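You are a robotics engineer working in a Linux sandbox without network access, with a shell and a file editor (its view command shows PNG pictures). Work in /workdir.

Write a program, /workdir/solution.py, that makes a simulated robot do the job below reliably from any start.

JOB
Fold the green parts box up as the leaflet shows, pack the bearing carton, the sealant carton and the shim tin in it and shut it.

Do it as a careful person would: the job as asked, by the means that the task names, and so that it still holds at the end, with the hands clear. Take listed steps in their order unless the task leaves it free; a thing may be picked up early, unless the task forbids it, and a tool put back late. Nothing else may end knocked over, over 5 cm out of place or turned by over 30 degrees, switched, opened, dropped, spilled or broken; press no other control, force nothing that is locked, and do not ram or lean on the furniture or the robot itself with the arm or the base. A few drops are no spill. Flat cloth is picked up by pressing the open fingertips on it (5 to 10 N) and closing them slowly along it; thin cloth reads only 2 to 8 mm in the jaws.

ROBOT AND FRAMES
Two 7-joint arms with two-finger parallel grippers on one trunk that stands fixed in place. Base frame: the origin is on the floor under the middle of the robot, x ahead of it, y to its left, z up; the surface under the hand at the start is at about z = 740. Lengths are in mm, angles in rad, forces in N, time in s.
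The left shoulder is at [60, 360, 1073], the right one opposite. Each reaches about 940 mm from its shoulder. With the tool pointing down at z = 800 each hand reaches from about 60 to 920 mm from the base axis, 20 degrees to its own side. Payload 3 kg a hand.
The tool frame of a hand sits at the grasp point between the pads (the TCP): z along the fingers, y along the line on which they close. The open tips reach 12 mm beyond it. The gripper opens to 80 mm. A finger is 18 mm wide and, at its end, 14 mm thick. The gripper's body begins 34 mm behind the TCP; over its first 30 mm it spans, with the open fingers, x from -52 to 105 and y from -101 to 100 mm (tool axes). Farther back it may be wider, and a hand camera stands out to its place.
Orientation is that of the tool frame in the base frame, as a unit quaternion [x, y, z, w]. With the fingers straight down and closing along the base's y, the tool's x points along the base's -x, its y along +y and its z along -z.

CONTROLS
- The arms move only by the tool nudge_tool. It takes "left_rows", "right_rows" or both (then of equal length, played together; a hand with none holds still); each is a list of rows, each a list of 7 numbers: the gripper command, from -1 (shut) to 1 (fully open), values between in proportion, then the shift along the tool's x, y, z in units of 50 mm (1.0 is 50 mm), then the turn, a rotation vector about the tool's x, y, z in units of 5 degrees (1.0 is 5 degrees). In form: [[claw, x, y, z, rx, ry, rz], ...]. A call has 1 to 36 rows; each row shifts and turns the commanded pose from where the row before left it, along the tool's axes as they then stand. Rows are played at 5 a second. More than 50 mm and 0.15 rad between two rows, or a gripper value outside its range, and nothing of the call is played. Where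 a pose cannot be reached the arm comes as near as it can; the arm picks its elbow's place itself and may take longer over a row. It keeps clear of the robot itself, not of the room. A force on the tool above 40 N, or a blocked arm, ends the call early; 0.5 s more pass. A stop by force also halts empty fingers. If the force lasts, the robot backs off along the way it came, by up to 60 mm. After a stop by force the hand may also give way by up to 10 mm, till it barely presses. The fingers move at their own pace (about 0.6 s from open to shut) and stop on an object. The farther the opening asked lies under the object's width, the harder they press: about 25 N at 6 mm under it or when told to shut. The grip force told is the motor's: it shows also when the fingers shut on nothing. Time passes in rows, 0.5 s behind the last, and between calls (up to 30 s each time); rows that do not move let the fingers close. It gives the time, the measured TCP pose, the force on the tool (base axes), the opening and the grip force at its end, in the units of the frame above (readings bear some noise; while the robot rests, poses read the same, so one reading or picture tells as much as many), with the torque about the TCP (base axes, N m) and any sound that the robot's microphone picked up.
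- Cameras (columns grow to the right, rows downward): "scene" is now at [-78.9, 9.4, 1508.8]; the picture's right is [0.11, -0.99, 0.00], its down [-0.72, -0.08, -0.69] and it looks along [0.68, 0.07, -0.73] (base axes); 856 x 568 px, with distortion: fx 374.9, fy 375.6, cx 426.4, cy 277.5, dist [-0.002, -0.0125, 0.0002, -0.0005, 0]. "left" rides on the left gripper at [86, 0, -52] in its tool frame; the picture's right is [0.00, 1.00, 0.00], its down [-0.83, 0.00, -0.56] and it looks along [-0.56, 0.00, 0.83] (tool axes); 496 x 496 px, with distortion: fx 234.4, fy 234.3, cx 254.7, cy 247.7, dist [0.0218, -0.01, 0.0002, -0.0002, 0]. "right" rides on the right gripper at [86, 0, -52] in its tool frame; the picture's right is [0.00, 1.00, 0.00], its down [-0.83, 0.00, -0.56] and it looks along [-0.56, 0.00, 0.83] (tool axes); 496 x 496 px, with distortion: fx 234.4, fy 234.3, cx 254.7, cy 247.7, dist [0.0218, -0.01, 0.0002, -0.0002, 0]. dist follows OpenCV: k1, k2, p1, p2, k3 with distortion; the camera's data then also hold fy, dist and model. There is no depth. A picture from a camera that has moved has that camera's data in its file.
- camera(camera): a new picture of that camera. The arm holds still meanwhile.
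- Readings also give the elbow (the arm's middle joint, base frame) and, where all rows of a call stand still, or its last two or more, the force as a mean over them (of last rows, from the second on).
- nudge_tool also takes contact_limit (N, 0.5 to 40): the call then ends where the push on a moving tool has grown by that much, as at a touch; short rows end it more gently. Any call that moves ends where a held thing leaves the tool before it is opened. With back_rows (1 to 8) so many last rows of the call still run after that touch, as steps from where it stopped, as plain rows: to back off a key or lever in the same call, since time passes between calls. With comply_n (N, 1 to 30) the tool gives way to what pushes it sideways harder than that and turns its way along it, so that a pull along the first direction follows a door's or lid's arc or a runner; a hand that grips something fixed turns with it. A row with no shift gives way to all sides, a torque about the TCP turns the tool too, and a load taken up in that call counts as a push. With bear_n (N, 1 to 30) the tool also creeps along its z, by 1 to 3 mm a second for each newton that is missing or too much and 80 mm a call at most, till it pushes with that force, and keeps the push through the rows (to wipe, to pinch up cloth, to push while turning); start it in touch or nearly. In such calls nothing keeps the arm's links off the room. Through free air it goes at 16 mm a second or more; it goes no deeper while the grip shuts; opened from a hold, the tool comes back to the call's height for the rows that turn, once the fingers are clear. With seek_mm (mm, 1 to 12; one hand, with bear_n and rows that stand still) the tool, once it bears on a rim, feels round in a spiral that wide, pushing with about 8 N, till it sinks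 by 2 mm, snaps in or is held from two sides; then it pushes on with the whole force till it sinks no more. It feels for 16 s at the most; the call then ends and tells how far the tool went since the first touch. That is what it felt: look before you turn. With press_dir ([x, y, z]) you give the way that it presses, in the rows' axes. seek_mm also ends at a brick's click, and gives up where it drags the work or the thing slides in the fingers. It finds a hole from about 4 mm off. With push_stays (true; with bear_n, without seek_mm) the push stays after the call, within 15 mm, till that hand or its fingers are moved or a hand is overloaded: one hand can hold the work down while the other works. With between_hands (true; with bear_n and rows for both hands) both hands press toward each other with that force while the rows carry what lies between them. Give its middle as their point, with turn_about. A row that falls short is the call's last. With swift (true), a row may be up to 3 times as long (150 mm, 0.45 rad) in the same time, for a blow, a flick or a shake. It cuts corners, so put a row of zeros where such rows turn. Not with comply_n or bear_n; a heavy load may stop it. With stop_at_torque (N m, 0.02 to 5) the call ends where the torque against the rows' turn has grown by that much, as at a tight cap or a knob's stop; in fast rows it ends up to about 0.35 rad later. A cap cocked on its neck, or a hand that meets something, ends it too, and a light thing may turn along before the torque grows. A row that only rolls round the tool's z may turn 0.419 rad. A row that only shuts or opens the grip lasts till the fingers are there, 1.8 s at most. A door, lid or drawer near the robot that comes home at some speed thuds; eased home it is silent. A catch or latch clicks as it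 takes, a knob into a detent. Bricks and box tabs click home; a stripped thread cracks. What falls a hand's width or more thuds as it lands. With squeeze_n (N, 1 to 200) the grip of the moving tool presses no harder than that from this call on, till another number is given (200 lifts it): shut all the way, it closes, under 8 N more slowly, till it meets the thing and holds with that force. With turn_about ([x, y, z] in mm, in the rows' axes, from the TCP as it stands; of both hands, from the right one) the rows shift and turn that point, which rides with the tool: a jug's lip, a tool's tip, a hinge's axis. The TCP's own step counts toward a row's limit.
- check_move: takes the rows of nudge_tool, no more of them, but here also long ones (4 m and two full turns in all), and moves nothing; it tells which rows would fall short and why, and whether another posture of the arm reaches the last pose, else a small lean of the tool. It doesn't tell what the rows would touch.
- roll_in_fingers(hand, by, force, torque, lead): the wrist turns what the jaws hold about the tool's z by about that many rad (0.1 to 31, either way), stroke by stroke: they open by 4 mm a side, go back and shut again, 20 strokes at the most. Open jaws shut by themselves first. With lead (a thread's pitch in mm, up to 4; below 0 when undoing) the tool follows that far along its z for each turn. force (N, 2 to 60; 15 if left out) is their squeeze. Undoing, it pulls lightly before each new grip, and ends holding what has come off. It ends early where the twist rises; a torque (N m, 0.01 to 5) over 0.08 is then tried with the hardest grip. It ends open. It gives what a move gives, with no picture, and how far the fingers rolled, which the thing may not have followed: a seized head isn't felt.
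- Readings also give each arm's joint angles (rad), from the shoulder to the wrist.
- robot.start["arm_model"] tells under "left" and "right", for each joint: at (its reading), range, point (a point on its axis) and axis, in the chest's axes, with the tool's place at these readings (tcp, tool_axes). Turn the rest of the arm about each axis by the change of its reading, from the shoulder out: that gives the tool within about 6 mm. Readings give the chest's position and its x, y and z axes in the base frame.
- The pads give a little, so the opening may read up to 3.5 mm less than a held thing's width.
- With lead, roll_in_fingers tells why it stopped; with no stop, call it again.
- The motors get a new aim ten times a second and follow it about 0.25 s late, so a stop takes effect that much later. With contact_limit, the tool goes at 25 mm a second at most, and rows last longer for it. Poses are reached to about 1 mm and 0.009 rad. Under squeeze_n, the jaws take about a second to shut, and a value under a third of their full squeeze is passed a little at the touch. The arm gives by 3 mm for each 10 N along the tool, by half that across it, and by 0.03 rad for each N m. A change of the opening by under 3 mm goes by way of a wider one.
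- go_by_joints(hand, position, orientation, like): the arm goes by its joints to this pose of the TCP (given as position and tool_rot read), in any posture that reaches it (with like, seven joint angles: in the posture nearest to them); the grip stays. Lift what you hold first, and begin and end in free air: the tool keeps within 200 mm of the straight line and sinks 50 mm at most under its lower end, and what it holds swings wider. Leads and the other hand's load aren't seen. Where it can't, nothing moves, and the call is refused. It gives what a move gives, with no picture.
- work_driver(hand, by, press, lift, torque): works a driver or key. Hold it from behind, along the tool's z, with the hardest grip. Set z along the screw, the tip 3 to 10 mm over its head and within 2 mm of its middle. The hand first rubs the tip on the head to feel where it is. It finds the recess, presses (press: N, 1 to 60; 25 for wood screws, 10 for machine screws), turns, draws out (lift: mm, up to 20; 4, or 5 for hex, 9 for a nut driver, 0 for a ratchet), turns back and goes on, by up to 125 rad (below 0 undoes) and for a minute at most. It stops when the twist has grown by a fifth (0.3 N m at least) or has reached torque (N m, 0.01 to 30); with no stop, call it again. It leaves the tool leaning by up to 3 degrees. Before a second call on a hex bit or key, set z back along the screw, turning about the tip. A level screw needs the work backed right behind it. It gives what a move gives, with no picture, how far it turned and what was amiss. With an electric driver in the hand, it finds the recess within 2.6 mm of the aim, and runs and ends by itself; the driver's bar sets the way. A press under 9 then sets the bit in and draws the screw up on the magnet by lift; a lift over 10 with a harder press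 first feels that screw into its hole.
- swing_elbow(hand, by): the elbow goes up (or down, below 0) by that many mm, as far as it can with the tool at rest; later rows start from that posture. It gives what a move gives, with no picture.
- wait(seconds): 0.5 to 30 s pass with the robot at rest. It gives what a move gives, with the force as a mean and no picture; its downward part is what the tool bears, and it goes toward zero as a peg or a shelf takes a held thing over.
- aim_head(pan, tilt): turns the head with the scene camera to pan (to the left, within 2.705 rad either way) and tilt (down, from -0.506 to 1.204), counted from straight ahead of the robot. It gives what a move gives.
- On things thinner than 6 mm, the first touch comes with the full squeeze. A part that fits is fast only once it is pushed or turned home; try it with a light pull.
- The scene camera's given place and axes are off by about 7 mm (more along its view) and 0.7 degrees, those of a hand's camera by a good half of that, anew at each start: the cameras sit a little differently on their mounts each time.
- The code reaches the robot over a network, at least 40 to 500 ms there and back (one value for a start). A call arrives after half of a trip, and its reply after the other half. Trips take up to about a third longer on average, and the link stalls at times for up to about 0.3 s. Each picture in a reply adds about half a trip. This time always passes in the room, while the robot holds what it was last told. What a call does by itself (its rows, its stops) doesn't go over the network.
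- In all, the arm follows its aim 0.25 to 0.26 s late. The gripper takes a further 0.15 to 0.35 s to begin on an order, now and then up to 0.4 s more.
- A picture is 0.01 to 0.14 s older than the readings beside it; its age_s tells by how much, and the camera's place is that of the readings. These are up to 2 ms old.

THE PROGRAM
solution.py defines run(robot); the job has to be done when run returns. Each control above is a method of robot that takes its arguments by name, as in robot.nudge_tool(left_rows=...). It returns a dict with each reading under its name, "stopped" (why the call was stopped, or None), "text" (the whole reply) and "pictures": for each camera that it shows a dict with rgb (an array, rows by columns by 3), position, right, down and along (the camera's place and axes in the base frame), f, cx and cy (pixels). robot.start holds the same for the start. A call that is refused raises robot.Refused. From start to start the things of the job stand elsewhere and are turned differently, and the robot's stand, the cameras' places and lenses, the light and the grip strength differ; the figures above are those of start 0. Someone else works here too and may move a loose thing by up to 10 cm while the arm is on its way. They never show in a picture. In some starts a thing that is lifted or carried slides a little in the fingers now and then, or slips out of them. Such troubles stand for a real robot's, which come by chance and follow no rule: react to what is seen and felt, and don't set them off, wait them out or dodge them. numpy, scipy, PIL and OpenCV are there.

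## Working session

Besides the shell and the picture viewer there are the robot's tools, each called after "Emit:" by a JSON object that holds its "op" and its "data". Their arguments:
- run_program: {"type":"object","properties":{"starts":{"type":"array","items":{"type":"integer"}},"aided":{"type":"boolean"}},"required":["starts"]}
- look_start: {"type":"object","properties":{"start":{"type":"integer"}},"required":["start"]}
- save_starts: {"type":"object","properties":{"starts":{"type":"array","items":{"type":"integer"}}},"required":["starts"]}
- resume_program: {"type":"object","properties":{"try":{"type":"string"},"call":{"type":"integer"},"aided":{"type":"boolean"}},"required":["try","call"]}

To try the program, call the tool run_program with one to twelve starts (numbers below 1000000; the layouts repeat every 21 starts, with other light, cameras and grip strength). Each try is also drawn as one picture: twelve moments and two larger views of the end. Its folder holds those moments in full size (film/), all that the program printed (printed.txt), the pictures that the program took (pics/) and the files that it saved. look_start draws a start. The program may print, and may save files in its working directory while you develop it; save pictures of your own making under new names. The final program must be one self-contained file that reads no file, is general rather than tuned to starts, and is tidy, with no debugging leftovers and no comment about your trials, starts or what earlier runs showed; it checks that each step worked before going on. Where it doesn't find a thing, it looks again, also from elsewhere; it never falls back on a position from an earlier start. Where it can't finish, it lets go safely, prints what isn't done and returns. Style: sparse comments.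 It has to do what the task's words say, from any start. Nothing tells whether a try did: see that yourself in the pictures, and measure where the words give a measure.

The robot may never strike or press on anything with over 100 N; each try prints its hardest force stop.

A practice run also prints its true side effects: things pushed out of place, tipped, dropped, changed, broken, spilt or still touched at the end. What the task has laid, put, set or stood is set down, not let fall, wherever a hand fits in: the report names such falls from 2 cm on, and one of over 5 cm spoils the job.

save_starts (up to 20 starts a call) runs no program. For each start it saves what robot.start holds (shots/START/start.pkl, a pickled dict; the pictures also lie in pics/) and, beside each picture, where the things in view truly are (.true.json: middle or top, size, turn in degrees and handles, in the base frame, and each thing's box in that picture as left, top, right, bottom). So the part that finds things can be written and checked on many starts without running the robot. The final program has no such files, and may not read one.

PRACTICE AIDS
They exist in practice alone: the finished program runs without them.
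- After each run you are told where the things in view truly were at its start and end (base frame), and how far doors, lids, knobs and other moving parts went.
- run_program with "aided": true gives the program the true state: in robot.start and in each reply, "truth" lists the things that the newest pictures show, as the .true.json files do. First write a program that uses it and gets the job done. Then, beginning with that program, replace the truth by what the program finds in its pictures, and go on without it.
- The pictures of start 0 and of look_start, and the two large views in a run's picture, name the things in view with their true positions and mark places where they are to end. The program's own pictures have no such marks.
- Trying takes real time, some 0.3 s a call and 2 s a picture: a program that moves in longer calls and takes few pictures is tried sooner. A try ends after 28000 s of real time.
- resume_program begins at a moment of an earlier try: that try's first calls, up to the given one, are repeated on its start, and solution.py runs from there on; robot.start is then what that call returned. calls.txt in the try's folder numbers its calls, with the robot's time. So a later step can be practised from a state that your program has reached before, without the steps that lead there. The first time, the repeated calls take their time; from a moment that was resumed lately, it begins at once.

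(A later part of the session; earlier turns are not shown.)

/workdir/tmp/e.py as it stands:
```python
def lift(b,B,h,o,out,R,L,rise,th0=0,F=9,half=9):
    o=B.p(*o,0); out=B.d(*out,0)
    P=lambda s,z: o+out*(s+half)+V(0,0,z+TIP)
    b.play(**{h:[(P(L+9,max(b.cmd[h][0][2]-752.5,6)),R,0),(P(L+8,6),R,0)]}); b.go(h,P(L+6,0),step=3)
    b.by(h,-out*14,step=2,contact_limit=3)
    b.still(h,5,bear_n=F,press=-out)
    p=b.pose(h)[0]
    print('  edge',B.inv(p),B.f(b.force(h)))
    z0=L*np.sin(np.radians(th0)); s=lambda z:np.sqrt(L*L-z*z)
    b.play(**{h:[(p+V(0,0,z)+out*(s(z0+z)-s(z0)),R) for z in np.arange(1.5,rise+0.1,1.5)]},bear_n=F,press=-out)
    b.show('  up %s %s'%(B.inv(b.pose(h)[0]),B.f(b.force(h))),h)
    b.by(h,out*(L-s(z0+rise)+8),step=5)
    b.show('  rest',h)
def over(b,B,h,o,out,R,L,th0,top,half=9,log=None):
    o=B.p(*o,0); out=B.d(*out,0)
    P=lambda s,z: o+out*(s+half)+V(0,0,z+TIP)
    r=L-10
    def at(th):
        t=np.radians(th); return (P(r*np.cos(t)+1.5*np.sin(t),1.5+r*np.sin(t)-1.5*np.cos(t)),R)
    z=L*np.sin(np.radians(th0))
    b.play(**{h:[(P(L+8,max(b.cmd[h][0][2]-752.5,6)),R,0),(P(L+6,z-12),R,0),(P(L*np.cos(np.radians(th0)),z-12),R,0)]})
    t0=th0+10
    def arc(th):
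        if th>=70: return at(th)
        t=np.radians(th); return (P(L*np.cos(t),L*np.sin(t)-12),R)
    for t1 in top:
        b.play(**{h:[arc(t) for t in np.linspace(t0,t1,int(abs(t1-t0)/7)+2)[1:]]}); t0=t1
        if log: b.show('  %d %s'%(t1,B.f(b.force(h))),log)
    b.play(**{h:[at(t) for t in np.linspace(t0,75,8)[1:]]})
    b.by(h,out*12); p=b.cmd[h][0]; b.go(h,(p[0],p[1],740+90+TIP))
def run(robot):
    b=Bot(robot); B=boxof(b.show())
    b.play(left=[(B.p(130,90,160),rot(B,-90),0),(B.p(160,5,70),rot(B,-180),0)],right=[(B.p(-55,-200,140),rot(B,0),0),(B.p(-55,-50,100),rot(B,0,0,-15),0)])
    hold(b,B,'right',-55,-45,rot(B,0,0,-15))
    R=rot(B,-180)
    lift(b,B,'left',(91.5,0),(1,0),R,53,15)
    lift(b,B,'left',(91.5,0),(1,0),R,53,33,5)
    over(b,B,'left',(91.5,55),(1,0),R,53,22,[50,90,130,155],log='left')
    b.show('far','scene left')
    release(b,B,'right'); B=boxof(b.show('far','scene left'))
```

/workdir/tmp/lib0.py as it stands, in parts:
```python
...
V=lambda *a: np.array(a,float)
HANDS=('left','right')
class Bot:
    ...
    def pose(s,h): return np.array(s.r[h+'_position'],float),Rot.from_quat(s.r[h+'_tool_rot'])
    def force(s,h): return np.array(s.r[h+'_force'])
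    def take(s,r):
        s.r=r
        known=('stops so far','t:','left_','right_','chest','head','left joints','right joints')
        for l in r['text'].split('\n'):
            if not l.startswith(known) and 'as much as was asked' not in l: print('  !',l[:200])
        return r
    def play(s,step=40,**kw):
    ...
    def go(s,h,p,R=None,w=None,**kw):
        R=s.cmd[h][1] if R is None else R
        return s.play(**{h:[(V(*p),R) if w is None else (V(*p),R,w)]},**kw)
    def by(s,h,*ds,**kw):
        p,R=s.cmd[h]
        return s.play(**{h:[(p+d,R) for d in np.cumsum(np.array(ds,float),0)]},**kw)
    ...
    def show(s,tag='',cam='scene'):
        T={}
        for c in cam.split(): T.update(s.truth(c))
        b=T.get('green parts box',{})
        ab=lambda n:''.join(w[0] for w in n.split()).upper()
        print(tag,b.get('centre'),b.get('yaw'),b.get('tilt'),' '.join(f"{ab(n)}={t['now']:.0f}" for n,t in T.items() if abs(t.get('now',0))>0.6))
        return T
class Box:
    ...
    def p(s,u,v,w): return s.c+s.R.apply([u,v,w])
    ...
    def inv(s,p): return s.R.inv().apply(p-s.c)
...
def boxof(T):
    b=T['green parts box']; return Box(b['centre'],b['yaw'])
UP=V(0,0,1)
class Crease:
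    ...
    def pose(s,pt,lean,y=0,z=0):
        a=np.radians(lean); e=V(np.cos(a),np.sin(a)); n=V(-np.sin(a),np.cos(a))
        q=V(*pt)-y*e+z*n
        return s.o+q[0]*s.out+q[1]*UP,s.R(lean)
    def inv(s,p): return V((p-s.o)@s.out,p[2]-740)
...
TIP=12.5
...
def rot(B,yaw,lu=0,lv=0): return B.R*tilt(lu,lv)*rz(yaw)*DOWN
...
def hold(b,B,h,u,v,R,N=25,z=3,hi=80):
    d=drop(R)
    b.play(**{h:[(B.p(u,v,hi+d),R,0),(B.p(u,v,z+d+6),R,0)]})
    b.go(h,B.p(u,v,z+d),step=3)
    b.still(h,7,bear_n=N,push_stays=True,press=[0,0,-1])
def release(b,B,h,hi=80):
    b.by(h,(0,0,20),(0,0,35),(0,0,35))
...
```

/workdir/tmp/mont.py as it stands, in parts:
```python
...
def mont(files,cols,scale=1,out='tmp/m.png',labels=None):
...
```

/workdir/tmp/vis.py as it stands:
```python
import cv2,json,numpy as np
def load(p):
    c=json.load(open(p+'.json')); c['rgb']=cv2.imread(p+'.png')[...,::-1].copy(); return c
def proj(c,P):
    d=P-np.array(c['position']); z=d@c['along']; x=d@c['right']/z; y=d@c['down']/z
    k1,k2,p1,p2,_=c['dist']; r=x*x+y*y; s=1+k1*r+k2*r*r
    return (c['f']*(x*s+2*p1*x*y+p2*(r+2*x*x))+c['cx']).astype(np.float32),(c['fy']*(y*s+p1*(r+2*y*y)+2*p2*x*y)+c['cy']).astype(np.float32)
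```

```bash
cd /workdir; cat runs/014_start10/calls.txt | cut -c1-200 | head -30; python3 -c "
import pickle
s=pickle.load(open('shots/10/start.pkl','rb'))
import json
for j in s['arm_model']['left']['joints'] if 'joints' in s['arm_model']['left'] else [s['arm_model']['left']]: print(j)
print({k:v for k,v in s['arm_model']['left'].items() if k!='joints'})
print([k for k in s])
"
```

```text
1 0.3 s camera
2 6.1 s nudge_tool
3 7.6 s nudge_tool
4 8.9 s nudge_tool
5 11.1 s nudge_tool
6 13.3 s nudge_tool
7 14.8 s nudge_tool
8 16.5 s nudge_tool
9 18.4 s nudge_tool
10 21.2 s nudge_tool
11 21.6 s camera
12 23.2 s nudge_tool
13 23.6 s camera
14 25.0 s nudge_tool
15 26.4 s nudge_tool
16 28.1 s nudge_tool
17 30.0 s nudge_tool
18 35.2 s nudge_tool
19 35.5 s camera
20 37.7 s nudge_tool
21 38.0 s camera
22 40.0 s nudge_tool
23 41.4 s nudge_tool
24 41.7 s camera
25 43.9 s nudge_tool
26 44.3 s camera
27 46.5 s nudge_tool
28 46.9 s camera
29 48.9 s nudge_tool
30 49.2 s camera
{'at': [0.17855, -0.16668, 0.10193, 2.49024, 0.02339, 0.81716, 0.2632], 'range': [[-2.86234, 2.86234], [-1.72788, 1.72788], [-2.86234, 2.86234], [0.10472, 3.03687], [-2.86234, 2.86234], [-0.57596, 3.12414], [-3.64774, 2.07694]], 'point': [[60.0, 360.0, 0.0], [60.0, 360.0, 0.0], [8.4, 369.3, 311.6], [86.6, 346.7, 325.2], [411.0, 257.3, 122.7], [411.0, 257.3, 122.7], [496.0, 234.4, 15.7]], 'axis': [[0.0, 0.0, -1.0], [0.1776, 0.9841, 0.0], [0.1632, -0.0295, -0.9862], [0.2754, 0.9612, 0.0169], [-0.7042, 0.1898, 0.6842], [0.2601, 0.9656, -0.0001], [-0.0001, 0.0001, 1.0]], 'slides': [False, False, False, False, False, False, False], 'tcp': [496.0, 234.3, -84.3], 'tool_axes': [[-1.0, -0.0001, -0.0001], [-0.0001, 1.0, -0.0001], [0.0001, -0.0001, -1.0]]}
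{'at': [0.17855, -0.16668, 0.10193, 2.49024, 0.02339, 0.81716, 0.2632], 'range': [[-2.86234, 2.86234], [-1.72788, 1.72788], [-2.86234, 2.86234], [0.10472, 3.03687], [-2.86234, 2.86234], [-0.57596, 3.12414], [-3.64774, 2.07694]], 'point': [[60.0, 360.0, 0.0], [60.0, 360.0, 0.0], [8.4, 369.3, 311.6], [86.6, 346.7, 325.2], [411.0, 257.3, 122.7], [411.0, 257.3, 122.7], [496.0, 234.4, 15.7]], 'axis': [[0.0, 0.0, -1.0], [0.1776, 0.9841, 0.0], [0.1632, -0.0295, -0.9862], [0.2754, 0.9612, 0.0169], [-0.7042, 0.1898, 0.6842], [0.2601, 0.9656, -0.0001], [-0.0001, 0.0001, 1.0]], 'slides': [False, False, False, False, False, False, False], 'tcp': [496.0, 234.3, -84.3], 'tool_axes': [[-1.0, -0.0001, -0.0001], [-0.0001, 1.0, -0.0001], [0.0001, -0.0001, -1.0]]}
['stopped', 'text', 't', 'left_position', 'left_tool_rot', 'left_force', 'left_ft_torque', 'left_grip_width', 'left_grasp_force', 'left_joint angles', 'left_elbow', 'right_position', 'right_tool_rot', 'right_force', 'right_ft_torque', 'right_grip_width', 'right_grasp_force', 'right_joint angles', 'right_elbow', 'chest position', 'chest axes', 'head pan, tilt', 'pictures', 'arm_model']
```

View /workdir/runs/014_start10/film.png

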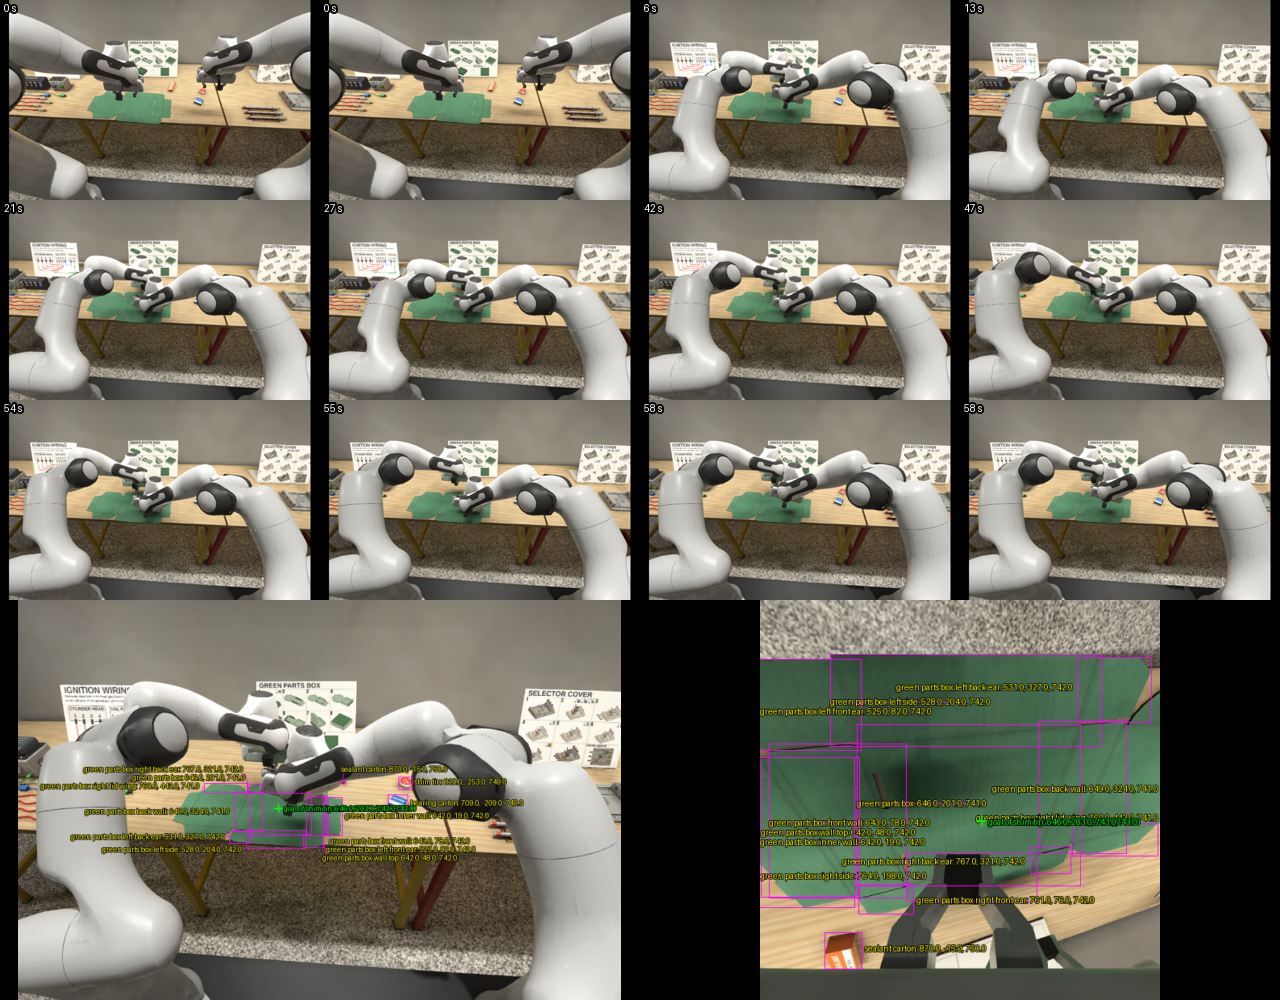

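```bash
cd /workdir; python3 -c "
import pickle,json,glob
s=pickle.load(open('shots/10/start.pkl','rb'))
print(s['arm_model']['right'])
for n in range(20):
    T={t['name']:t for f in glob.glob(f'shots/{n}/pics/*.true.json') for t in json.load(open(f))['things']}
    s=pickle.load(open(f'shots/{n}/start.pkl','rb'))
    g=lambda k:(tuple(int(x) for x in T[k]['centre'][:2])+(int(T[k]['yaw']),)) if k in T else None
    print(n,g('green parts box'),g('bearing carton'),g('sealant carton'),g('shim tin'),s['chest position'],[int(x) for x in s['left_position']],[int(x) for x in s['right_position']])
"; python3 -c "import mujoco" 
```

```text
{'at': [0.14155, 0.13142, 0.07959, 2.15269, -0.01379, 0.85818, 0.22969], 'range': [[-2.86234, 2.86234], [-1.72788, 1.72788], [-2.86234, 2.86234], [0.10472, 3.03687], [-2.86234, 2.86234], [-0.57596, 3.12414], [-3.64774, 2.07694]], 'point': [[60.0, -360.0, 0.0], [60.0, -360.0, 0.0], [101.0, -354.2, 313.3], [180.8, -336.2, 302.5], [516.5, -258.9, 113.8], [516.5, -258.9, 113.8], [602.1, -238.9, 6.8]], 'axis': [[0.0, 0.0, 1.0], [-0.1411, 0.99, 0.0], [0.1297, 0.0185, 0.9914], [-0.2187, 0.9757, 0.0104], [0.7367, 0.1721, -0.654], [-0.2275, 0.9738, 0.0], [-0.0001, 0.0, -1.0]], 'slides': [False, False, False, False, False, False, False], 'tcp': [602.1, -238.9, -93.2], 'tool_axes': [[-1.0, 0.0001, 0.0001], [0.0001, 1.0, 0.0], [-0.0001, 0.0, -1.0]]}
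0 (683, 203, -16) (581, -30, 120) (765, -95, -109) (614, -155, 31) [-0.1, 0.0, 1073.0] [479, 293, 997] [648, -197, 1003]
1 (653, 104, -15) (791, -126, -171) (621, -254, -156) (682, -146, -31) [-0.0, -0.1, 1072.9] [603, 222, 1006] [431, -287, 1001]
2 (682, 163, 4) (619, -213, -179) (574, -72, 82) (826, -283, -15) [-0.0, 0.1, 1072.9] [494, 248, 1075] [524, -282, 981]
3 (713, 41, -1) (582, -162, 28) (629, -271, 36) (930, -207, -5) [-0.1, -0.0, 1073.0] [524, 133, 1009] [563, -342, 978]
4 (718, 161, -8) (707, -130, 48) (818, -137, 145) (815, -269, 160) [-0.1, -0.0, 1073.0] [584, 257, 1023] [578, -284, 999]
5 (704, 273, 19) (578, 50, -155) (726, -88, 59) (903, -90, -134) [-0.1, -0.1, 1072.9] [536, 357, 1029] [616, -170, 978]
6 (707, 368, 6) (634, 63, -98) (850, 75, 167) (755, -35, 65) [0.1, 0.1, 1073.0] [473, 312, 1035] [611, -150, 1016]
7 (677, 252, -18) (627, 6, -129) (759, -120, 41) (715, 4, 60) [0.0, -0.1, 1073.0] [565, 286, 1014] [492, -199, 1022]
8 (662, 212, 20) (658, -197, -42) (797, -155, 109) (569, -96, 148) [-0.0, -0.1, 1073.0] [483, 237, 1079] [645, -190, 1005]
9 (657, 243, 10) (821, -80, -153) (632, -89, -68) (729, -87, -113) [0.2, 0.1, 1073.1] [549, 219, 985] [660, -197, 986]
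10 (645, 199, -2) (709, -209, -118) (870, -15, 166) (820, -253, -165) [-0.1, -0.1, 1073.0] [496, 234, 988] [602, -239, 979]
11 (731, 233, 7) (734, -72, 59) (570, -160, 88) (642, -54, -46) [0.0, 0.0, 1073.0] [500, 337, 1051] [517, -119, 976]
12 (747, 283, -5) (616, -78, -137) (755, -84, -136) (756, 32, 44) [0.1, 0.1, 1073.0] [547, 331, 982] [680, -162, 1036]
13 (700, 177, 13) (737, -258, 177) (842, -138, 157) (639, -94, -170) [-0.1, 0.0, 1073.0] [507, 179, 1041] [520, -191, 1031]
14 (720, 140, -7) (663, -193, -168) (536, -19, -93) (793, -182, -152) [-0.1, 0.2, 1072.8] [579, 259, 1032] [483, -202, 999]
15 (719, 216, -2) (764, -140, 80) (882, -72, 161) (661, -195, -94) [-0.1, -0.1, 1073.0] [536, 224, 983] [599, -272, 1054]
16 (672, 168, 15) (735, -124, -14) (585, -222, 135) (887, -165, 84) [0.0, -0.0, 1073.0] [654, 233, 1035] [557, -231, 1052]
17 (721, 313, 0) (710, -45, -135) (862, -66, 38) (759, 72, -58) [-0.1, 0.1, 1072.9] [554, 394, 1022] [592, -120, 1026]
18 (662, 396, -1) (882, -38, 172) (604, -45, -19) (777, 24, -44) [0.1, 0.1, 1072.7] [484, 330, 1067] [549, -107, 1068]
19 (690, 216, 23) (620, -81, 28) (735, -230, -63) (775, -49, -76) [0.0, -0.0, 1073.0] [511, 223, 1066] [538, -269, 980]
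```

```bash
cd /workdir; python3 -c "
import sys; sys.path.insert(0,'tmp')
from vis import *; from mont import mont
ims=[]
for n in range(20):
    c=load(f'shots/{n}/pics/000_scene')
    X,Y=np.meshgrid(np.arange(1150,400,-3.),np.arange(950,-550,-3.),indexing='ij')
    u,v=proj(c,np.stack([X,Y,X*0+740],-1))
    im=cv2.remap(c['rgb'][...,::-1],u,v,cv2.INTER_LINEAR).copy()
    for x in (500,600,700,800,900): cv2.line(im,(0,(1150-x)//3),(8,(1150-x)//3),(0,0,255),1)
    for y in (-400,-200,0,200,400,600): cv2.line(im,((950-y)//3,240),((950-y)//3,250),(0,0,255) if y else (255,0,0),2)
    ims.append(im)
mont(ims,4,0.9,'tmp/m.png')
"
```

```text
(no output)
```

View /workdir/tmp/m.png

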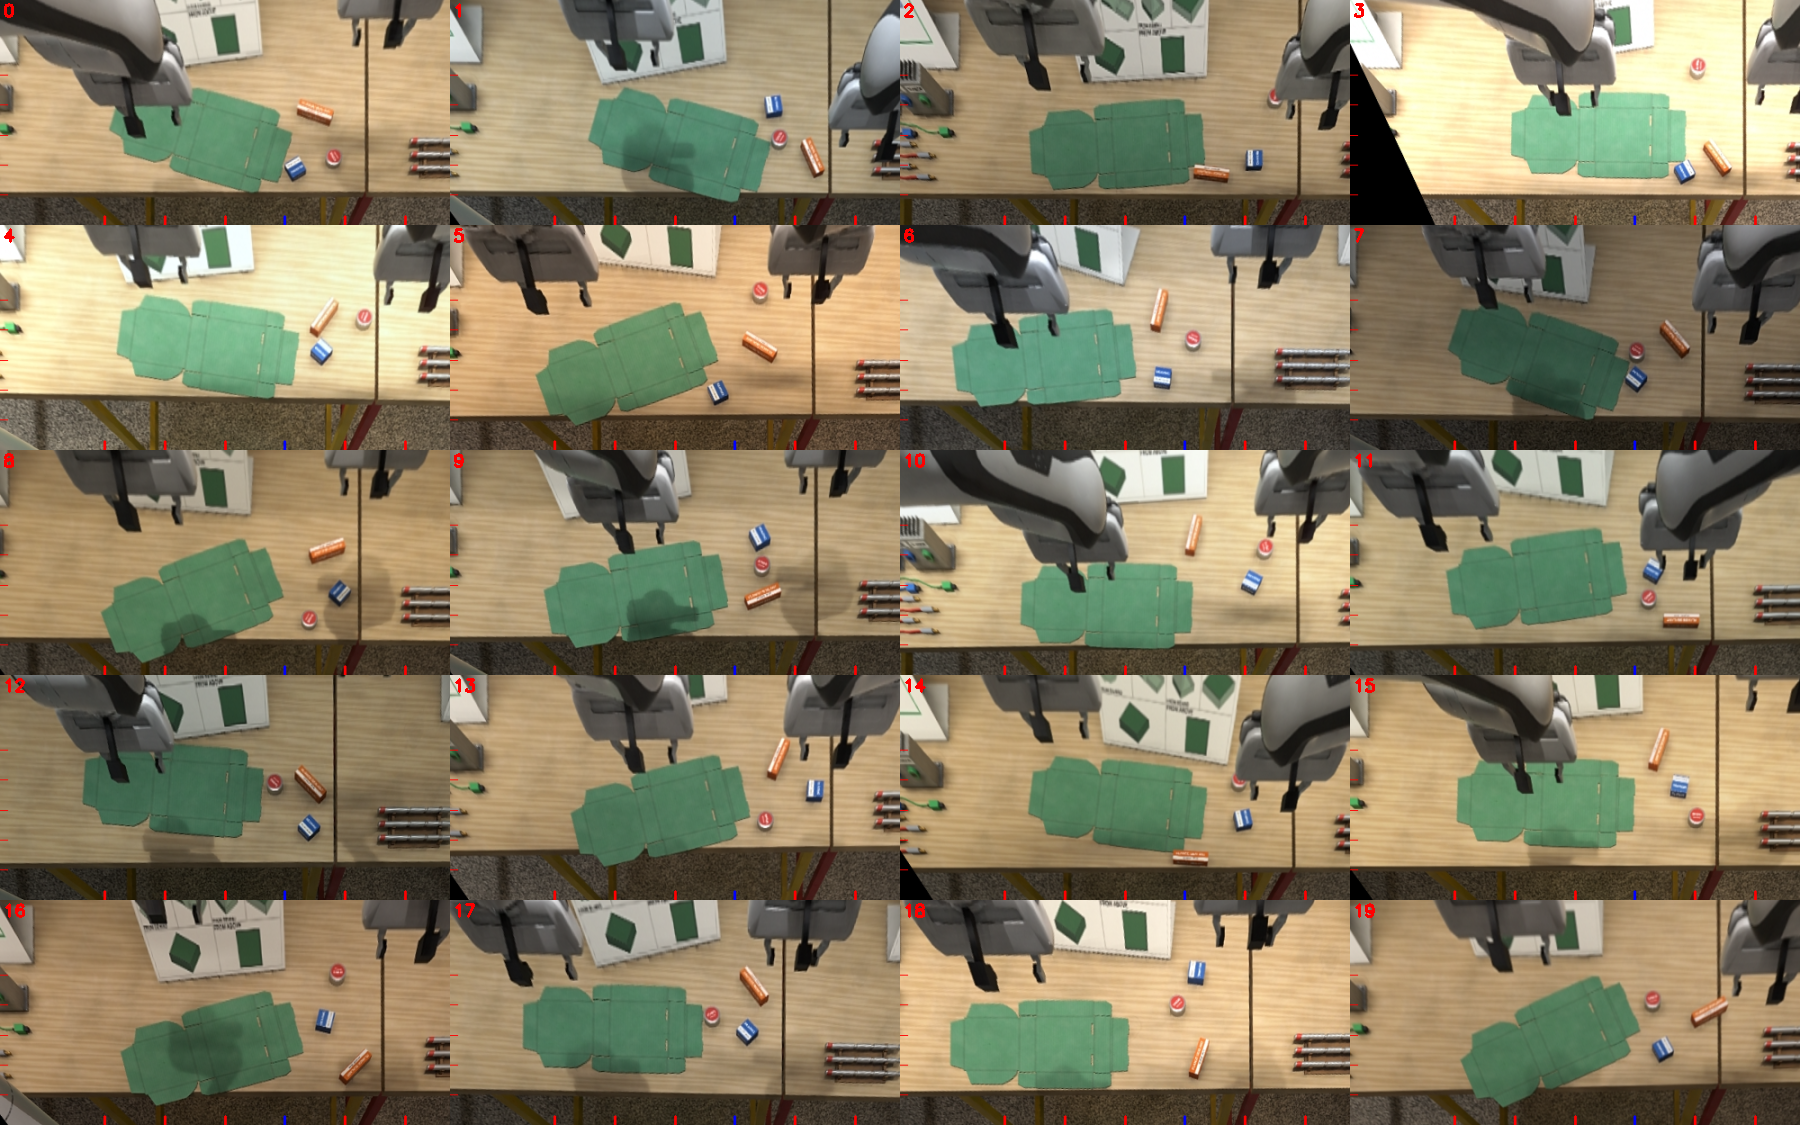

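```bash
cd /workdir; cat > tmp/kin.py <<'E'
import numpy as np
from scipy.spatial.transform import Rotation as Rot
from scipy.optimize import least_squares
DH=[(0,0,0),(0,0,-90),(0,316,90),(82.5,0,90),(-82.5,384,-90),(0,0,90),(88,0,90)]
LO=np.array([-2.86,-1.73,-2.86,-3.037,-2.86,0.018,-2.86]);HI=np.array([2.86,1.73,2.86,-0.105,2.86,3.717,2.86])
def fk(q):
    T=np.eye(4); T[:3,3]=[60,-360,1073]; out=[]
    for (a,d,al),t in zip(DH,q):
        al=np.radians(al); c,s,ca,sa=np.cos(t),np.sin(t),np.cos(al),np.sin(al)
        T=T@np.array([[c,-s,0,a],[s*ca,c*ca,-sa,-sa*d],[s*sa,c*sa,ca,ca*d],[0,0,0,1]]); out.append(T)
    H=np.eye(4); H[:3,:3]=Rot.from_euler('z',135,degrees=True).as_matrix(); H[2,3]=207
    return out+[T@H]
M=np.diag([1,-1,1.])
SPH={4:[(0,55,0,60),(0,75,0,60),(0,0,-220,60),(0,50,-180,50),(0,80,-140,32),(0,85,-110,32),(0,90,-80,32),(0,95,-50,32)],
     5:[(0,0,0,55),(88,35,0,50),(88,-10,0,50)],6:[(0,0,70,48),(40,40,85,25)],
     7:[(0,y,z,24) for y in(-80,-40,0,40,80) for z in(-56,-80)]+[(88,0,-62,22),(55,0,-70,16),(-38,0,-66,22),(0,0,0,15)],3:[(0,0,20,55),(-80,95,0,60),(0,0,60,55)]}
def ik(h,p,R):
    R=R.as_matrix(); p=np.array(p,float)
    if h=='left': p=M@p; R=M@R@M
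    def f(q):
        T=fk(q)[-1]
        return np.r_[T[:3,3]-p,300*Rot.from_matrix(R.T@T[:3,:3]).as_rotvec(),3*q[2]]
    best=None
    for q7 in(0.8,-1.5,2.5):
        r=least_squares(f,[0.5,0.8,0,-1.3,0,2.1,q7],bounds=(LO,HI))
        if best is None or r.cost<best.cost: best=r
        if r.cost<1: break
    return best.x,np.linalg.norm(f(best.x)[:6])
def spheres(h,q):
    F=fk(q); S=np.array([np.r_[F[k][:3,:3]@s[:3]+F[k][:3,3],s[3],k] for k in SPH for s in np.array(SPH[k],float)])
    if h=='left': S[:,1]*=-1
    return S
def clear(L,R,v=False):
    ql,el=ik('left',*L[:2]); qr,er=ik('right',*R[:2]); a,b=spheres('left',ql),spheres('right',qr)
    D=np.linalg.norm(a[:,None,:3]-b[None,:,:3],axis=2)-a[:,None,3]-b[None,:,3]
    i,j=np.unravel_index(D.argmin(),D.shape)
    return 'gap %4.0f (%d-%d) err %.0f %.0f q4 %.2f %.2f q7 %.1f %.1f'%(D.min(),a[i,4]+1,b[j,4]+1,el,er,ql[3],qr[3],ql[6],qr[6])
E
cat > tmp/a.py <<'E'
import sys; sys.path.insert(0,'tmp')
from lib0 import *; from kin import *
q=np.array([0.14155, 0.13142, 0.07959, -2.15269, -0.01379, np.pi-0.85818, 0.22969+np.pi/4]); print(fk(q)[-1])
B=Box((646,201),-2)
def C(B,l,r): return clear((B.p(*l[:3]),rot(B,*l[3:])),(B.p(*r[:3]),rot(B,*r[3:])))
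print('hit',C(B,(117,2,44,-180),(-55,-45,19,0,0,-15)))
print('conf',C(B,(55,50,19,-180,0,15),(-55,-50,35,0)))
print('ok',C(B,(60,60,19,-180,0,20),(-55,-60,35,0)))
print('ok',C(B,(61,55,35,-180),(-55,-50,19,0,0,-15)))
print('ok',C(B,(136,11,54,0),(-25,-40,17,90,0,-15)))
for c,ps in(((620,140),0),((620,140),20),((650,140),20),((650,140),35),((650,200),20)):
    B=Box(c,ps); print(c,ps)
    print(' far lift',C(B,(140,20,45,-180),(-40,-30,19,0,0,-20)))
    print(' far over',C(B,(61,55,35,-180),(-55,-50,19,0,0,-20)))
    print(' near lift',C(B,(40,30,19,-180,0,20),(-140,-20,45,0)))
    print(' near over',C(B,(55,50,19,-180,0,20),(-61,-55,35,0)))
E
python3 tmp/a.py
```

```text
[[  -1.     0.    -0.   602.1]
 [   0.     1.    -0.  -238.9]
 [   0.    -0.    -1.   979.7]
 [   0.     0.     0.     1. ]]
hit gap  -21 (5-6) err 0 0 q4 -1.43 -1.47 q7 -2.2 1.3
conf gap  -33 (5-6) err 0 0 q4 -1.76 -1.32 q7 -2.6 1.6
ok gap    4 (5-6) err 0 0 q4 -1.73 -1.37 q7 -2.8 1.6
ok gap  -10 (5-6) err 0 0 q4 -1.75 -1.49 q7 -2.2 1.3
ok gap  -27 (5-6) err 0 0 q4 -1.33 -1.32 q7 1.0 -0.3
(620, 140) 0
 far lift gap    3 (5-6) err 0 0 q4 -1.39 -1.68 q7 -2.1 1.0
 far over gap    5 (5-5) err 0 0 q4 -1.82 -1.78 q7 -2.1 0.9
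 near lift gap   13 (5-6) err 0 0 q4 -1.88 -1.85 q7 -2.7 1.6
 near over gap   -9 (5-6) err 0 0 q4 -1.84 -1.70 q7 -2.7 1.5
(620, 140) 20
 far lift gap   20 (5-6) err 0 0 q4 -1.54 -1.58 q7 -1.8 0.6
 far over gap  -14 (5-5) err 0 0 q4 -1.93 -1.67 q7 -1.8 0.6
 near lift gap    1 (5-6) err 0 0 q4 -1.99 -1.95 q7 -2.5 1.2
 near over gap   -8 (5-6) err 0 0 q4 -1.99 -1.67 q7 -2.5 1.1
(650, 140) 20
 far lift gap   19 (5-6) err 0 0 q4 -1.37 -1.45 q7 -1.8 0.7
 far over gap  -12 (5-5) err 0 0 q4 -1.81 -1.56 q7 -1.8 0.6
 near lift gap   -3 (5-6) err 0 0 q4 -1.89 -1.86 q7 -2.4 1.2
 near over gap   -6 (5-6) err 0 0 q4 -1.88 -1.55 q7 -2.5 1.1
(650, 140) 35
 far lift gap   10 (5-5) err 0 0 q4 -1.53 -1.32 q7 -1.6 0.5
 far over gap   -9 (5-5) err 0 0 q4 -1.90 -1.40 q7 -1.5 0.4
 near lift gap   -6 (5-6) err 0 0 q4 -1.97 -1.87 q7 -2.3 0.9
 near over gap    0 (5-5) err 0 0 q4 -1.98 -1.49 q7 -2.3 0.8
(650, 200) 20
 far lift gap   13 (5-6) err 0 0 q4 -1.43 -1.23 q7 -1.9 0.8
 far over gap   -4 (5-5) err 0 0 q4 -1.86 -1.37 q7 -1.9 0.7
 near lift gap    3 (5-6) err 0 0 q4 -1.93 -1.66 q7 -2.5 1.3
 near over gap   -8 (5-6) err 0 0 q4 -1.91 -1.33 q7 -2.6 1.2
```

```bash
cd /workdir; sed -i 's/def ik(h,p,R):/def ik(h,p,R,q3=0):/; s/,3\*q\[2\]\]/,3*(q[2]-q3)]/; s/def clear(L,R,v=False):/def clear(L,R,q3=0):/; s/ik(.left.,\*L\[:2\])/ik("left",*L[:2],q3)/; s/ik(.right.,\*R\[:2\])/ik("right",*R[:2],q3)/' tmp/kin.py
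cat > tmp/a.py <<'E'
import sys; sys.path.insert(0,'tmp')
from lib0 import *; from kin import *
def C(B,l,r,q3=0): return clear((B.p(*l[:3]),rot(B,*l[3:])),(B.p(*r[:3]),rot(B,*r[3:])),q3)
B=Box((645,199),-2)
print('pad',C(B,(104,75,19,-90,4),(-30,-60,16,0)))
print('pad',C(B,(104,80,19,-90,4),(-30,-60,16,0,0,-15)))
B=Box((640,140),0)
for q3 in(0,0.4,0.8,-0.4,-0.8):
    print(q3,ik('right',B.p(-40,-30,19),rot(B,0),q3)[0].round(2).tolist(),fk(ik('right',B.p(-40,-30,19),rot(B,0),q3)[0])[3][:3,3])
    print(' far lift',C(B,(140,20,45,-180),(-40,-30,19,0,0,-20),q3))
    print(' far over',C(B,(61,55,35,-180),(-55,-50,19,0,0,-20),q3))
    print(' far over vert',C(B,(61,55,35,-180),(-55,-50,19,0),q3))
E
python3 tmp/a.py
```

```text
pad gap  -26 (5-6) err 0 0 q4 -1.47 -1.24 q7 -0.7 1.6
pad gap   27 (5-6) err 0 0 q4 -1.47 -1.43 q7 -0.7 1.3
0 [0.72, 0.95, -0.0, -1.44, 0.0, 2.39, 1.5] [ 290.1 -159.7 1189.7]
 far lift gap    2 (5-6) err 0 0 q4 -1.26 -1.61 q7 -2.1 1.0
 far over gap    7 (5-5) err 0 0 q4 -1.73 -1.71 q7 -2.1 0.9
 far over vert gap  -51 (5-6) err 0 0 q4 -1.73 -1.57 q7 -2.1 1.5
0.4 [0.4, 1.01, 0.4, -1.42, -0.47, 2.33, 1.75] [ 330.8 -210.3 1177.6]
 far lift gap   13 (5-6) err 0 0 q4 -1.24 -1.64 q7 -1.9 1.4
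 far over gap   42 (5-8) err 0 0 q4 -1.72 -1.75 q7 -1.8 1.3
 far over vert gap  -23 (5-6) err 0 0 q4 -1.72 -1.56 q7 -1.8 1.8
0.8 [0.13, 1.18, 0.8, -1.38, -0.93, 2.17, 1.94] [ 363.3 -259.3 1140.4]
 far lift gap   26 (5-6) err 0 0 q4 -1.21 -1.58 q7 -1.7 1.8
 far over gap   46 (8-8) err 0 0 q4 -1.67 -1.69 q7 -1.6 1.8
 far over vert gap    3 (5-6) err 0 0 q4 -1.67 -1.51 q7 -1.6 2.0
-0.4 [1.03, 1.01, -0.4, -1.42, 0.47, 2.33, 1.26] [ 245.6 -112.5 1177.6]
 far lift gap   -7 (5-6) err 0 0 q4 -1.24 -1.56 q7 -2.3 0.8
 far over gap   -6 (5-5) err 0 0 q4 -1.72 -1.67 q7 -2.4 0.7
 far over vert gap  -65 (5-6) err 0 0 q4 -1.72 -1.56 q7 -2.4 1.2
-0.8 [1.3, 1.18, -0.8, -1.38, 0.93, 2.17, 1.07] [ 201.6  -73.5 1140.4]
 far lift gap  -21 (5-6) err 0 0 q4 -1.21 -1.53 q7 -2.5 0.7
 far over gap  -17 (5-5) err 0 0 q4 -1.67 -1.64 q7 -2.6 0.6
 far over vert gap  -56 (5-6) err 0 0 q4 -1.67 -1.51 q7 -2.6 1.0
```

```bash
cd /workdir; python3 - <<'E'
s=open('tmp/e.py').read()
s=s[:s.index('def run(')]
a=s.index('def lift('); b=s.index('def over(')
s='''def touch(b,h,p,R):
    b.play(**{h:[(V(p[0],p[1],max(b.cmd[h][0][2],p[2]+6)),R),(p+V(0,0,5),R)]})
    b.by(h,(0,0,-9),step=1.5,contact_limit=3)
    return b.pose(h)[0]
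def lift(b,B,h,o,out,R,L,rise,th0=0,F=9,half=9,d=TIP,slide=0):
    o=B.p(*o,0); out=B.d(*out,0)
    p=touch(b,h,o+out*(L+half+6)+V(0,0,d),R); print('  table',B.inv(p),B.f(b.force(h)))
    b.by(h,-out*14,step=2,contact_limit=3)
    p=b.pose(h)[0]; print('  edge',B.inv(p),B.f(b.force(h)))
    if slide:
        b.play(**{h:[(p,R)]*6+[(p+B.d(0,k*1.5,0),R) for k in range(8)]},bear_n=F,press=-out); print('  slide',B.inv(b.pose(h)[0]),B.f(b.force(h)))
        p=b.pose(h)[0]
    z0=L*np.sin(np.radians(th0)); s=lambda z:np.sqrt(L*L-z*z)
    b.play(**{h:[(p,R)]*7+[(p+V(0,0,z)+out*(s(z0+z)-s(z0)),R) for z in np.arange(1.5,rise+0.1,1.5)]},bear_n=F,press=-out)
    b.show('  up %s %s'%(B.inv(b.pose(h)[0]),B.f(b.force(h))),h)
    b.by(h,out*(L-s(z0+rise)+8),step=5)
    b.show('  rest',h)
'''+s[b:]+'''
def q3(b): print('  q3',[round(b.r[h+'_joint angles'][2],2) for h in HANDS])
def run(robot):
    b=Bot(robot); B=boxof(b.show())
    b.play(left=[(B.p(130,90,160),rot(B,-90),0),(B.p(160,20,90),rot(B,-180),0)],right=[(B.p(-55,-200,140),rot(B,0),0),(B.p(-55,-50,100),rot(B,0,0,-20),0)])
    q3(b)
    for h in HANDS:
        q=np.array(b.r[h+'_joint angles']); q[0]-=0.5; q[2]=0.7; q[4]=-0.8; q[6]+=0.4
        b.take(robot.go_by_joints(hand=h,position=b.r[h+'_position'],orientation=b.r[h+'_tool_rot'],like=q.tolist())); b.cmd[h]=b.pose(h)
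    q3(b)
    hold(b,B,'right',-40,-30,rot(B,0,0,-20)); q3(b)
    R=rot(B,-180)
    lift(b,B,'left',(91.5,15),(1,0),R,53,13.5); q3(b)
    lift(b,B,'left',(91.5,15),(1,0),R,53,24,4); q3(b)
    b.play(left=[(B.p(160,60,70),R,80),(B.p(120,260,70),rot(B,-90),80)]); q3(b)
    b.go('left',B.p(100,260,40),rot(B,-90,4))
    lift(b,B,'left',(87.4,230),(1,0),rot(B,-90,4),44,9,F=3,half=-40,d=TIP+3.8,slide=1); q3(b)
    release(b,B,'right'); B=boxof(b.show('far','scene left'))
'''
open('tmp/e.py','w').write(s)
E
cat tmp/lib0.py tmp/e.py > solution.py
```

```text
(no output)
```

Emit:
{"op": "run_program", "data": {"starts": [10], "aided": true}}

```text
start 10: the program ran to its end; ended at 62 s after 34 calls; force stops 0; side effects: none; picture: runs/015_start10/film.png
truly, at the start (base frame, mm): green parts box middle [645.0, 199.0, 741.0], turned -2.0 degrees; bearing carton middle [709.0, -209.0, 749.0], turned -118.0 degrees; green parts box inside top [645.0, 200.0, 743.0], turned -2.0 degrees; sealant carton middle [870.0, -15.0, 750.0], turned 166.0 degrees; shim tin middle [820.0, -253.0, 749.0], turned -165.0 degrees; green parts box left side middle [527.0, 203.0, 741.0], turned to -0.0 degrees (shut 90.0, open 0.0); green parts box left back ear middle [532.0, 325.0, 741.0], turned to 0.0 degrees (shut 90.0, open 0.0); green parts box left front ear middle [523.0, 81.0, 741.0], turned to -0.0 degrees (shut 90.0, open 0.0); green parts box back wall middle [650.0, 322.0, 741.0], turned to -0.0 degrees (shut 90.0, open 0.0); green parts box front wall middle [641.0, 76.0, 741.0], turned to -0.0 degrees (shut 90.0, open 0.0); green parts box left lid wing middle [546.0, 447.0, 741.0], turned to 0.0 degrees (shut 90.0, open 0.0); green parts box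 wall top middle [640.0, 46.0, 741.0], turned to -0.0 degrees (shut 90.0, open 0.0); green parts box inner wall middle [639.0, 16.0, 741.0], turned to -0.0 degrees (shut 90.0, open 0.0); green parts box lid middle [654.0, 440.0, 741.0], turned to 0.0 degrees (shut 90.0, open 0.0); green parts box right side middle [763.0, 195.0, 741.0], turned to 0.0 degrees (shut 90.0, open 0.0); green parts box right back ear middle [768.0, 317.0, 741.0], turned to 0.0 degrees (shut 90.0, open 0.0)
truly, at the end (base frame, mm): green parts box middle [644.0, 201.0, 742.0], turned -1.0 degrees; bearing carton middle [709.0, -209.0, 749.0], turned -118.0 degrees; green parts box inside top [644.0, 203.0, 743.0], turned -1.0 degrees; sealant carton middle [870.0, -15.0, 750.0], turned 166.0 degrees; shim tin middle [820.0, -253.0, 749.0], turned -165.0 degrees; green parts box right lid wing middle [756.0, 444.0, 742.0], turned to -0.0 degrees (shut 90.0, open 0.0); green parts box lid middle [648.0, 442.0, 742.0], turned to 0.0 degrees (shut 90.0, open 0.0); green parts box right back ear middle [764.0, 322.0, 742.0], turned to 0.0 degrees (shut 90.0, open 0.0); green parts box left side middle [526.0, 203.0, 742.0], turned to 0.1 degrees (shut 90.0, open 0.0); green parts box front wall middle [642.0, 78.0, 742.0], turned to 0.0 degrees (shut 90.0, open 0.0); green parts box left front ear middle [524.0, 80.0, 742.0], turned to 0.0 degrees (shut 90.0, open 0.0); green parts box back wall middle [646.0, 324.0, 742.0], turned to -0.0 degrees (shut 90.0, open 0.0); green parts box lid flap middle [649.0, 556.0, 742.0], turned to 0.0 degrees (shut 90.0, open 0.0); green parts box wall top middle [642.0, 48.0, 742.0], turned to -0.0 degrees (shut 90.0, open 0.0); green parts box inner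 wall middle [641.0, 18.0, 742.0], turned to -0.0 degrees (shut 90.0, open 0.0); green parts box right side middle [762.0, 199.0, 742.0], turned to 0.1 degrees (shut 90.0, open 0.0)
truly, parts that move: green parts box left side turns from 90 (shut) to 0 (open) degrees: -0 at the start, -0 to 0.1 on the way, 0.1 at the end; green parts box left back ear turns from 90 (shut) to 0 (open) degrees: 0 at the start, 0 to 0 on the way, 0 at the end; green parts box left front ear turns from 90 (shut) to 0 (open) degrees: -0 at the start, -0 to -0 on the way, 0 at the end; green parts box back wall turns from 90 (shut) to 0 (open) degrees: -0 at the start, -0 to -0 on the way, -0 at the end; green parts box front wall turns from 90 (shut) to 0 (open) degrees: -0 at the start, -0 to -0 on the way, 0 at the end; green parts box left lid wing turns from 90 (shut) to 0 (open) degrees: 0 at the start, 0 to 0 on the way, 0 at the end; green parts box wall top turns from 90 (shut) to 0 (open) degrees: -0 at the start, -0 to -0 on the way, -0 at the end; green parts box inner wall turns from 90 (shut) to 0 (open) degrees: -0 at the start, -0 to -0 on the way, -0 at the end
 [645.0, 199.0, 741.0] -2.0 0 
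  q3 [0.41, 0.34]
  q3 [0.77, 0.77]
  q3 [0.77, 0.67]
  table [159.9  15.3  12.1] [1.7 0.3 2. ]
  edge [158.   15.1  12.3] [-0.9 -0.5  0.7]
  up [152.8  16.1  24.7] [ 8.7  1.5 -1.4] [646.0, 200.0, 741.0] -2.0 0 RS=12
  rest [646.0, 200.0, 741.0] -2.0 0 
  q3 [0.71, 0.67]
  table [157.3  14.6  12.2] [ 0.2 -0.1  0.9]
  edge [154.3  14.6  12.2] [-1.8  0.1  2.4]
  up [135.9  14.3  36.5] [ 0.3 -0.2  0.2] [646.0, 201.0, 741.0] -2.0 0 
  rest [646.0, 201.0, 741.0] -2.0 0 
  q3 [0.7, 0.67]
  q3 [0.5, 0.67]
  table [ 97.9 230.3  15.9] [ 0.4 -0.7  1.1]
  edge [ 91.  231.   15.8] [-1.8 -0.6  2.7]
  slide [ 89.4 240.4  15.9] [ 1.8 -1.3  1. ]
  up [ 84.5 241.   24.2] [0.2 0.  0.4] [645.0, 202.0, 741.0] -1.0 0 
  rest [645.0, 202.0, 741.0] -1.0 0 
  q3 [0.46, 0.67]
far [644.0, 201.0, 742.0] -1.0 0
```

```bash
cd /workdir
cat > tmp/e.py <<'E'
def touch(b,h,p,R):
    b.play(**{h:[(V(p[0],p[1],max(b.cmd[h][0][2],p[2]+6)),R,0),(p+V(0,0,5),R,0)]})
    b.by(h,(0,0,-9),step=1.5,contact_limit=3)
    return b.pose(h)[0]
def turn(ax,deg): return Rot.from_rotvec(np.radians(deg)*ax)
class Pusher:
    def __init__(s,o,out,a,R0):
        s.o,s.out,s.a,s.R0=o,out,a,R0
    def pose(s,r,z,roll,yaw,corner):
        Q=turn(np.cross(UP,s.a),roll)*turn(np.cross(s.a,s.out),yaw)
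        off=-9*s.out+corner*14*s.a-TIP*UP
        return s.o+r*s.out+z*UP+corner*14*s.a-Q.apply(off),Q*s.R0
def lift(b,B,h,o,out,a,R,L,top,F=7,log=None):
    P=Pusher(B.p(*o,0),B.d(*out,0),B.d(*a,0),R)
    p,R1=P.pose(L+5,0,0,5,-1)
    dz=touch(b,h,p,R1)[2]-p[2]; P.o=P.o+dz*UP
    b.go(h,*P.pose(L,0,0,5,-1),step=2.5)
    s=lambda z:np.sqrt(L*L-z*z)
    rows=[P.pose(L,0,0,5,-1)]*6
    rows+=[P.pose(s(z),z,np.degrees(np.arcsin(z/28)),5,-1) for z in np.linspace(0,7.2,7)[1:]]
    rows+=[P.pose(s(7.2),7.2,15,y,-1) for y in(2.5,0)]+[P.pose(s(7.2),0,15,y,1) for y in(-2.5,-5)]
    rows+=[P.pose(s(z),z-7.2,15,-5,1) for z in np.arange(9,0.66*L,1.7)]
    b.play(**{h:rows},bear_n=F,press=-P.out)
    b.show('  dz %.1f up %s %s want %s'%(dz,B.inv(b.pose(h)[0]),B.f(b.force(h)),B.inv(rows[-1][0])),h)
    def at(th):
        t=np.radians(th); r=L-9
        if th<75: return P.pose(L*np.cos(t),L*np.sin(t)-9,15,0,1)
        return P.pose(r*np.cos(t)+1.5*np.sin(t),1.5+r*np.sin(t)-1.5*np.cos(t),15,0,1)
    t0=43
    for t1 in top:
        b.play(**{h:[at(t) for t in np.linspace(t0,t1,int(abs(t1-t0)/7)+2)[1:]]}); t0=t1
        if log: b.show('  %d %s'%(t1,B.f(b.force(h))),log)
    b.play(**{h:[at(t) for t in np.linspace(t0,75,8)[1:]]})
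    b.by(h,P.out*12); p=b.cmd[h][0]; b.go(h,(p[0],p[1],740+90+TIP))
def run(robot):
    b=Bot(robot); B=boxof(b.show())
    b.play(left=[(B.p(130,90,160),rot(B,-90),0),(B.p(160,40,90),rot(B,-180),0)],right=[(B.p(-55,-200,140),rot(B,0),0),(B.p(-55,-50,100),rot(B,0,0,-20),0)])
    hold(b,B,'right',-45,-45,rot(B,0,0,-20))
    lift(b,B,'left',(91.5,35),(1,0),(0,1),rot(B,-180),53,[90,130,155],log='left')
    b.show('far','scene left')
    release(b,B,'right'); B=boxof(b.show('far','scene left'))
E
cat tmp/lib0.py tmp/e.py > solution.py; cat > tmp/a.py <<'E'
import sys; sys.path.insert(0,'tmp')
from kin import *
exec(open('solution.py').read())
B=Box((645,199),-2)
P=Pusher(B.p(91.5,35,0),B.d(1,0,0),B.d(0,1,0),rot(B,-180))
for a in((53,0,0,5,-1),(53,7.2,15,0,-1),(53,0,15,0,1),(40,28,15,-5,1),(-40,22,15,0,1)):
    p,R=P.pose(*a); print(B.inv(p),[B.inv(p+R.apply([-9,y,12.5])) for y in(-14,14)],clear((p,R),(B.p(-45,-45,22),rot(B,0,0,-20))))
E
python3 tmp/a.py
```

```text
[154.7  34.2  12.5] [array([146.9,  48.9,   0. ]), array([144.5,  21. ,   0. ])] gap   22 (5-6) err 0 0 q4 -1.18 -1.48 q7 -2.3 1.1
[153.5  37.8  15.7] [array([144.5,  48. ,  -0. ]), array([144.5,  21. ,   7.2])] gap   64 (5-6) err 0 0 q4 -1.22 -1.48 q7 -2.5 1.1
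[153.5  38.7  15.7] [array([144.5,  49. ,   0. ]), array([144.5,  22. ,   7.2])] gap   65 (5-6) err 0 0 q4 -1.22 -1.48 q7 -2.5 1.1
[141.7  39.5  43.5] [array([131.5,  49. ,  28. ]), array([133.9,  22.1,  35.2])] gap   64 (5-6) err 0 0 q4 -1.33 -1.48 q7 -2.4 1.1
[60.5 38.7 37.7] [array([51.5, 49. , 22. ]), array([51.5, 22. , 29.2])] gap   22 (5-6) err 0 0 q4 -1.76 -1.48 q7 -2.6 1.1
```

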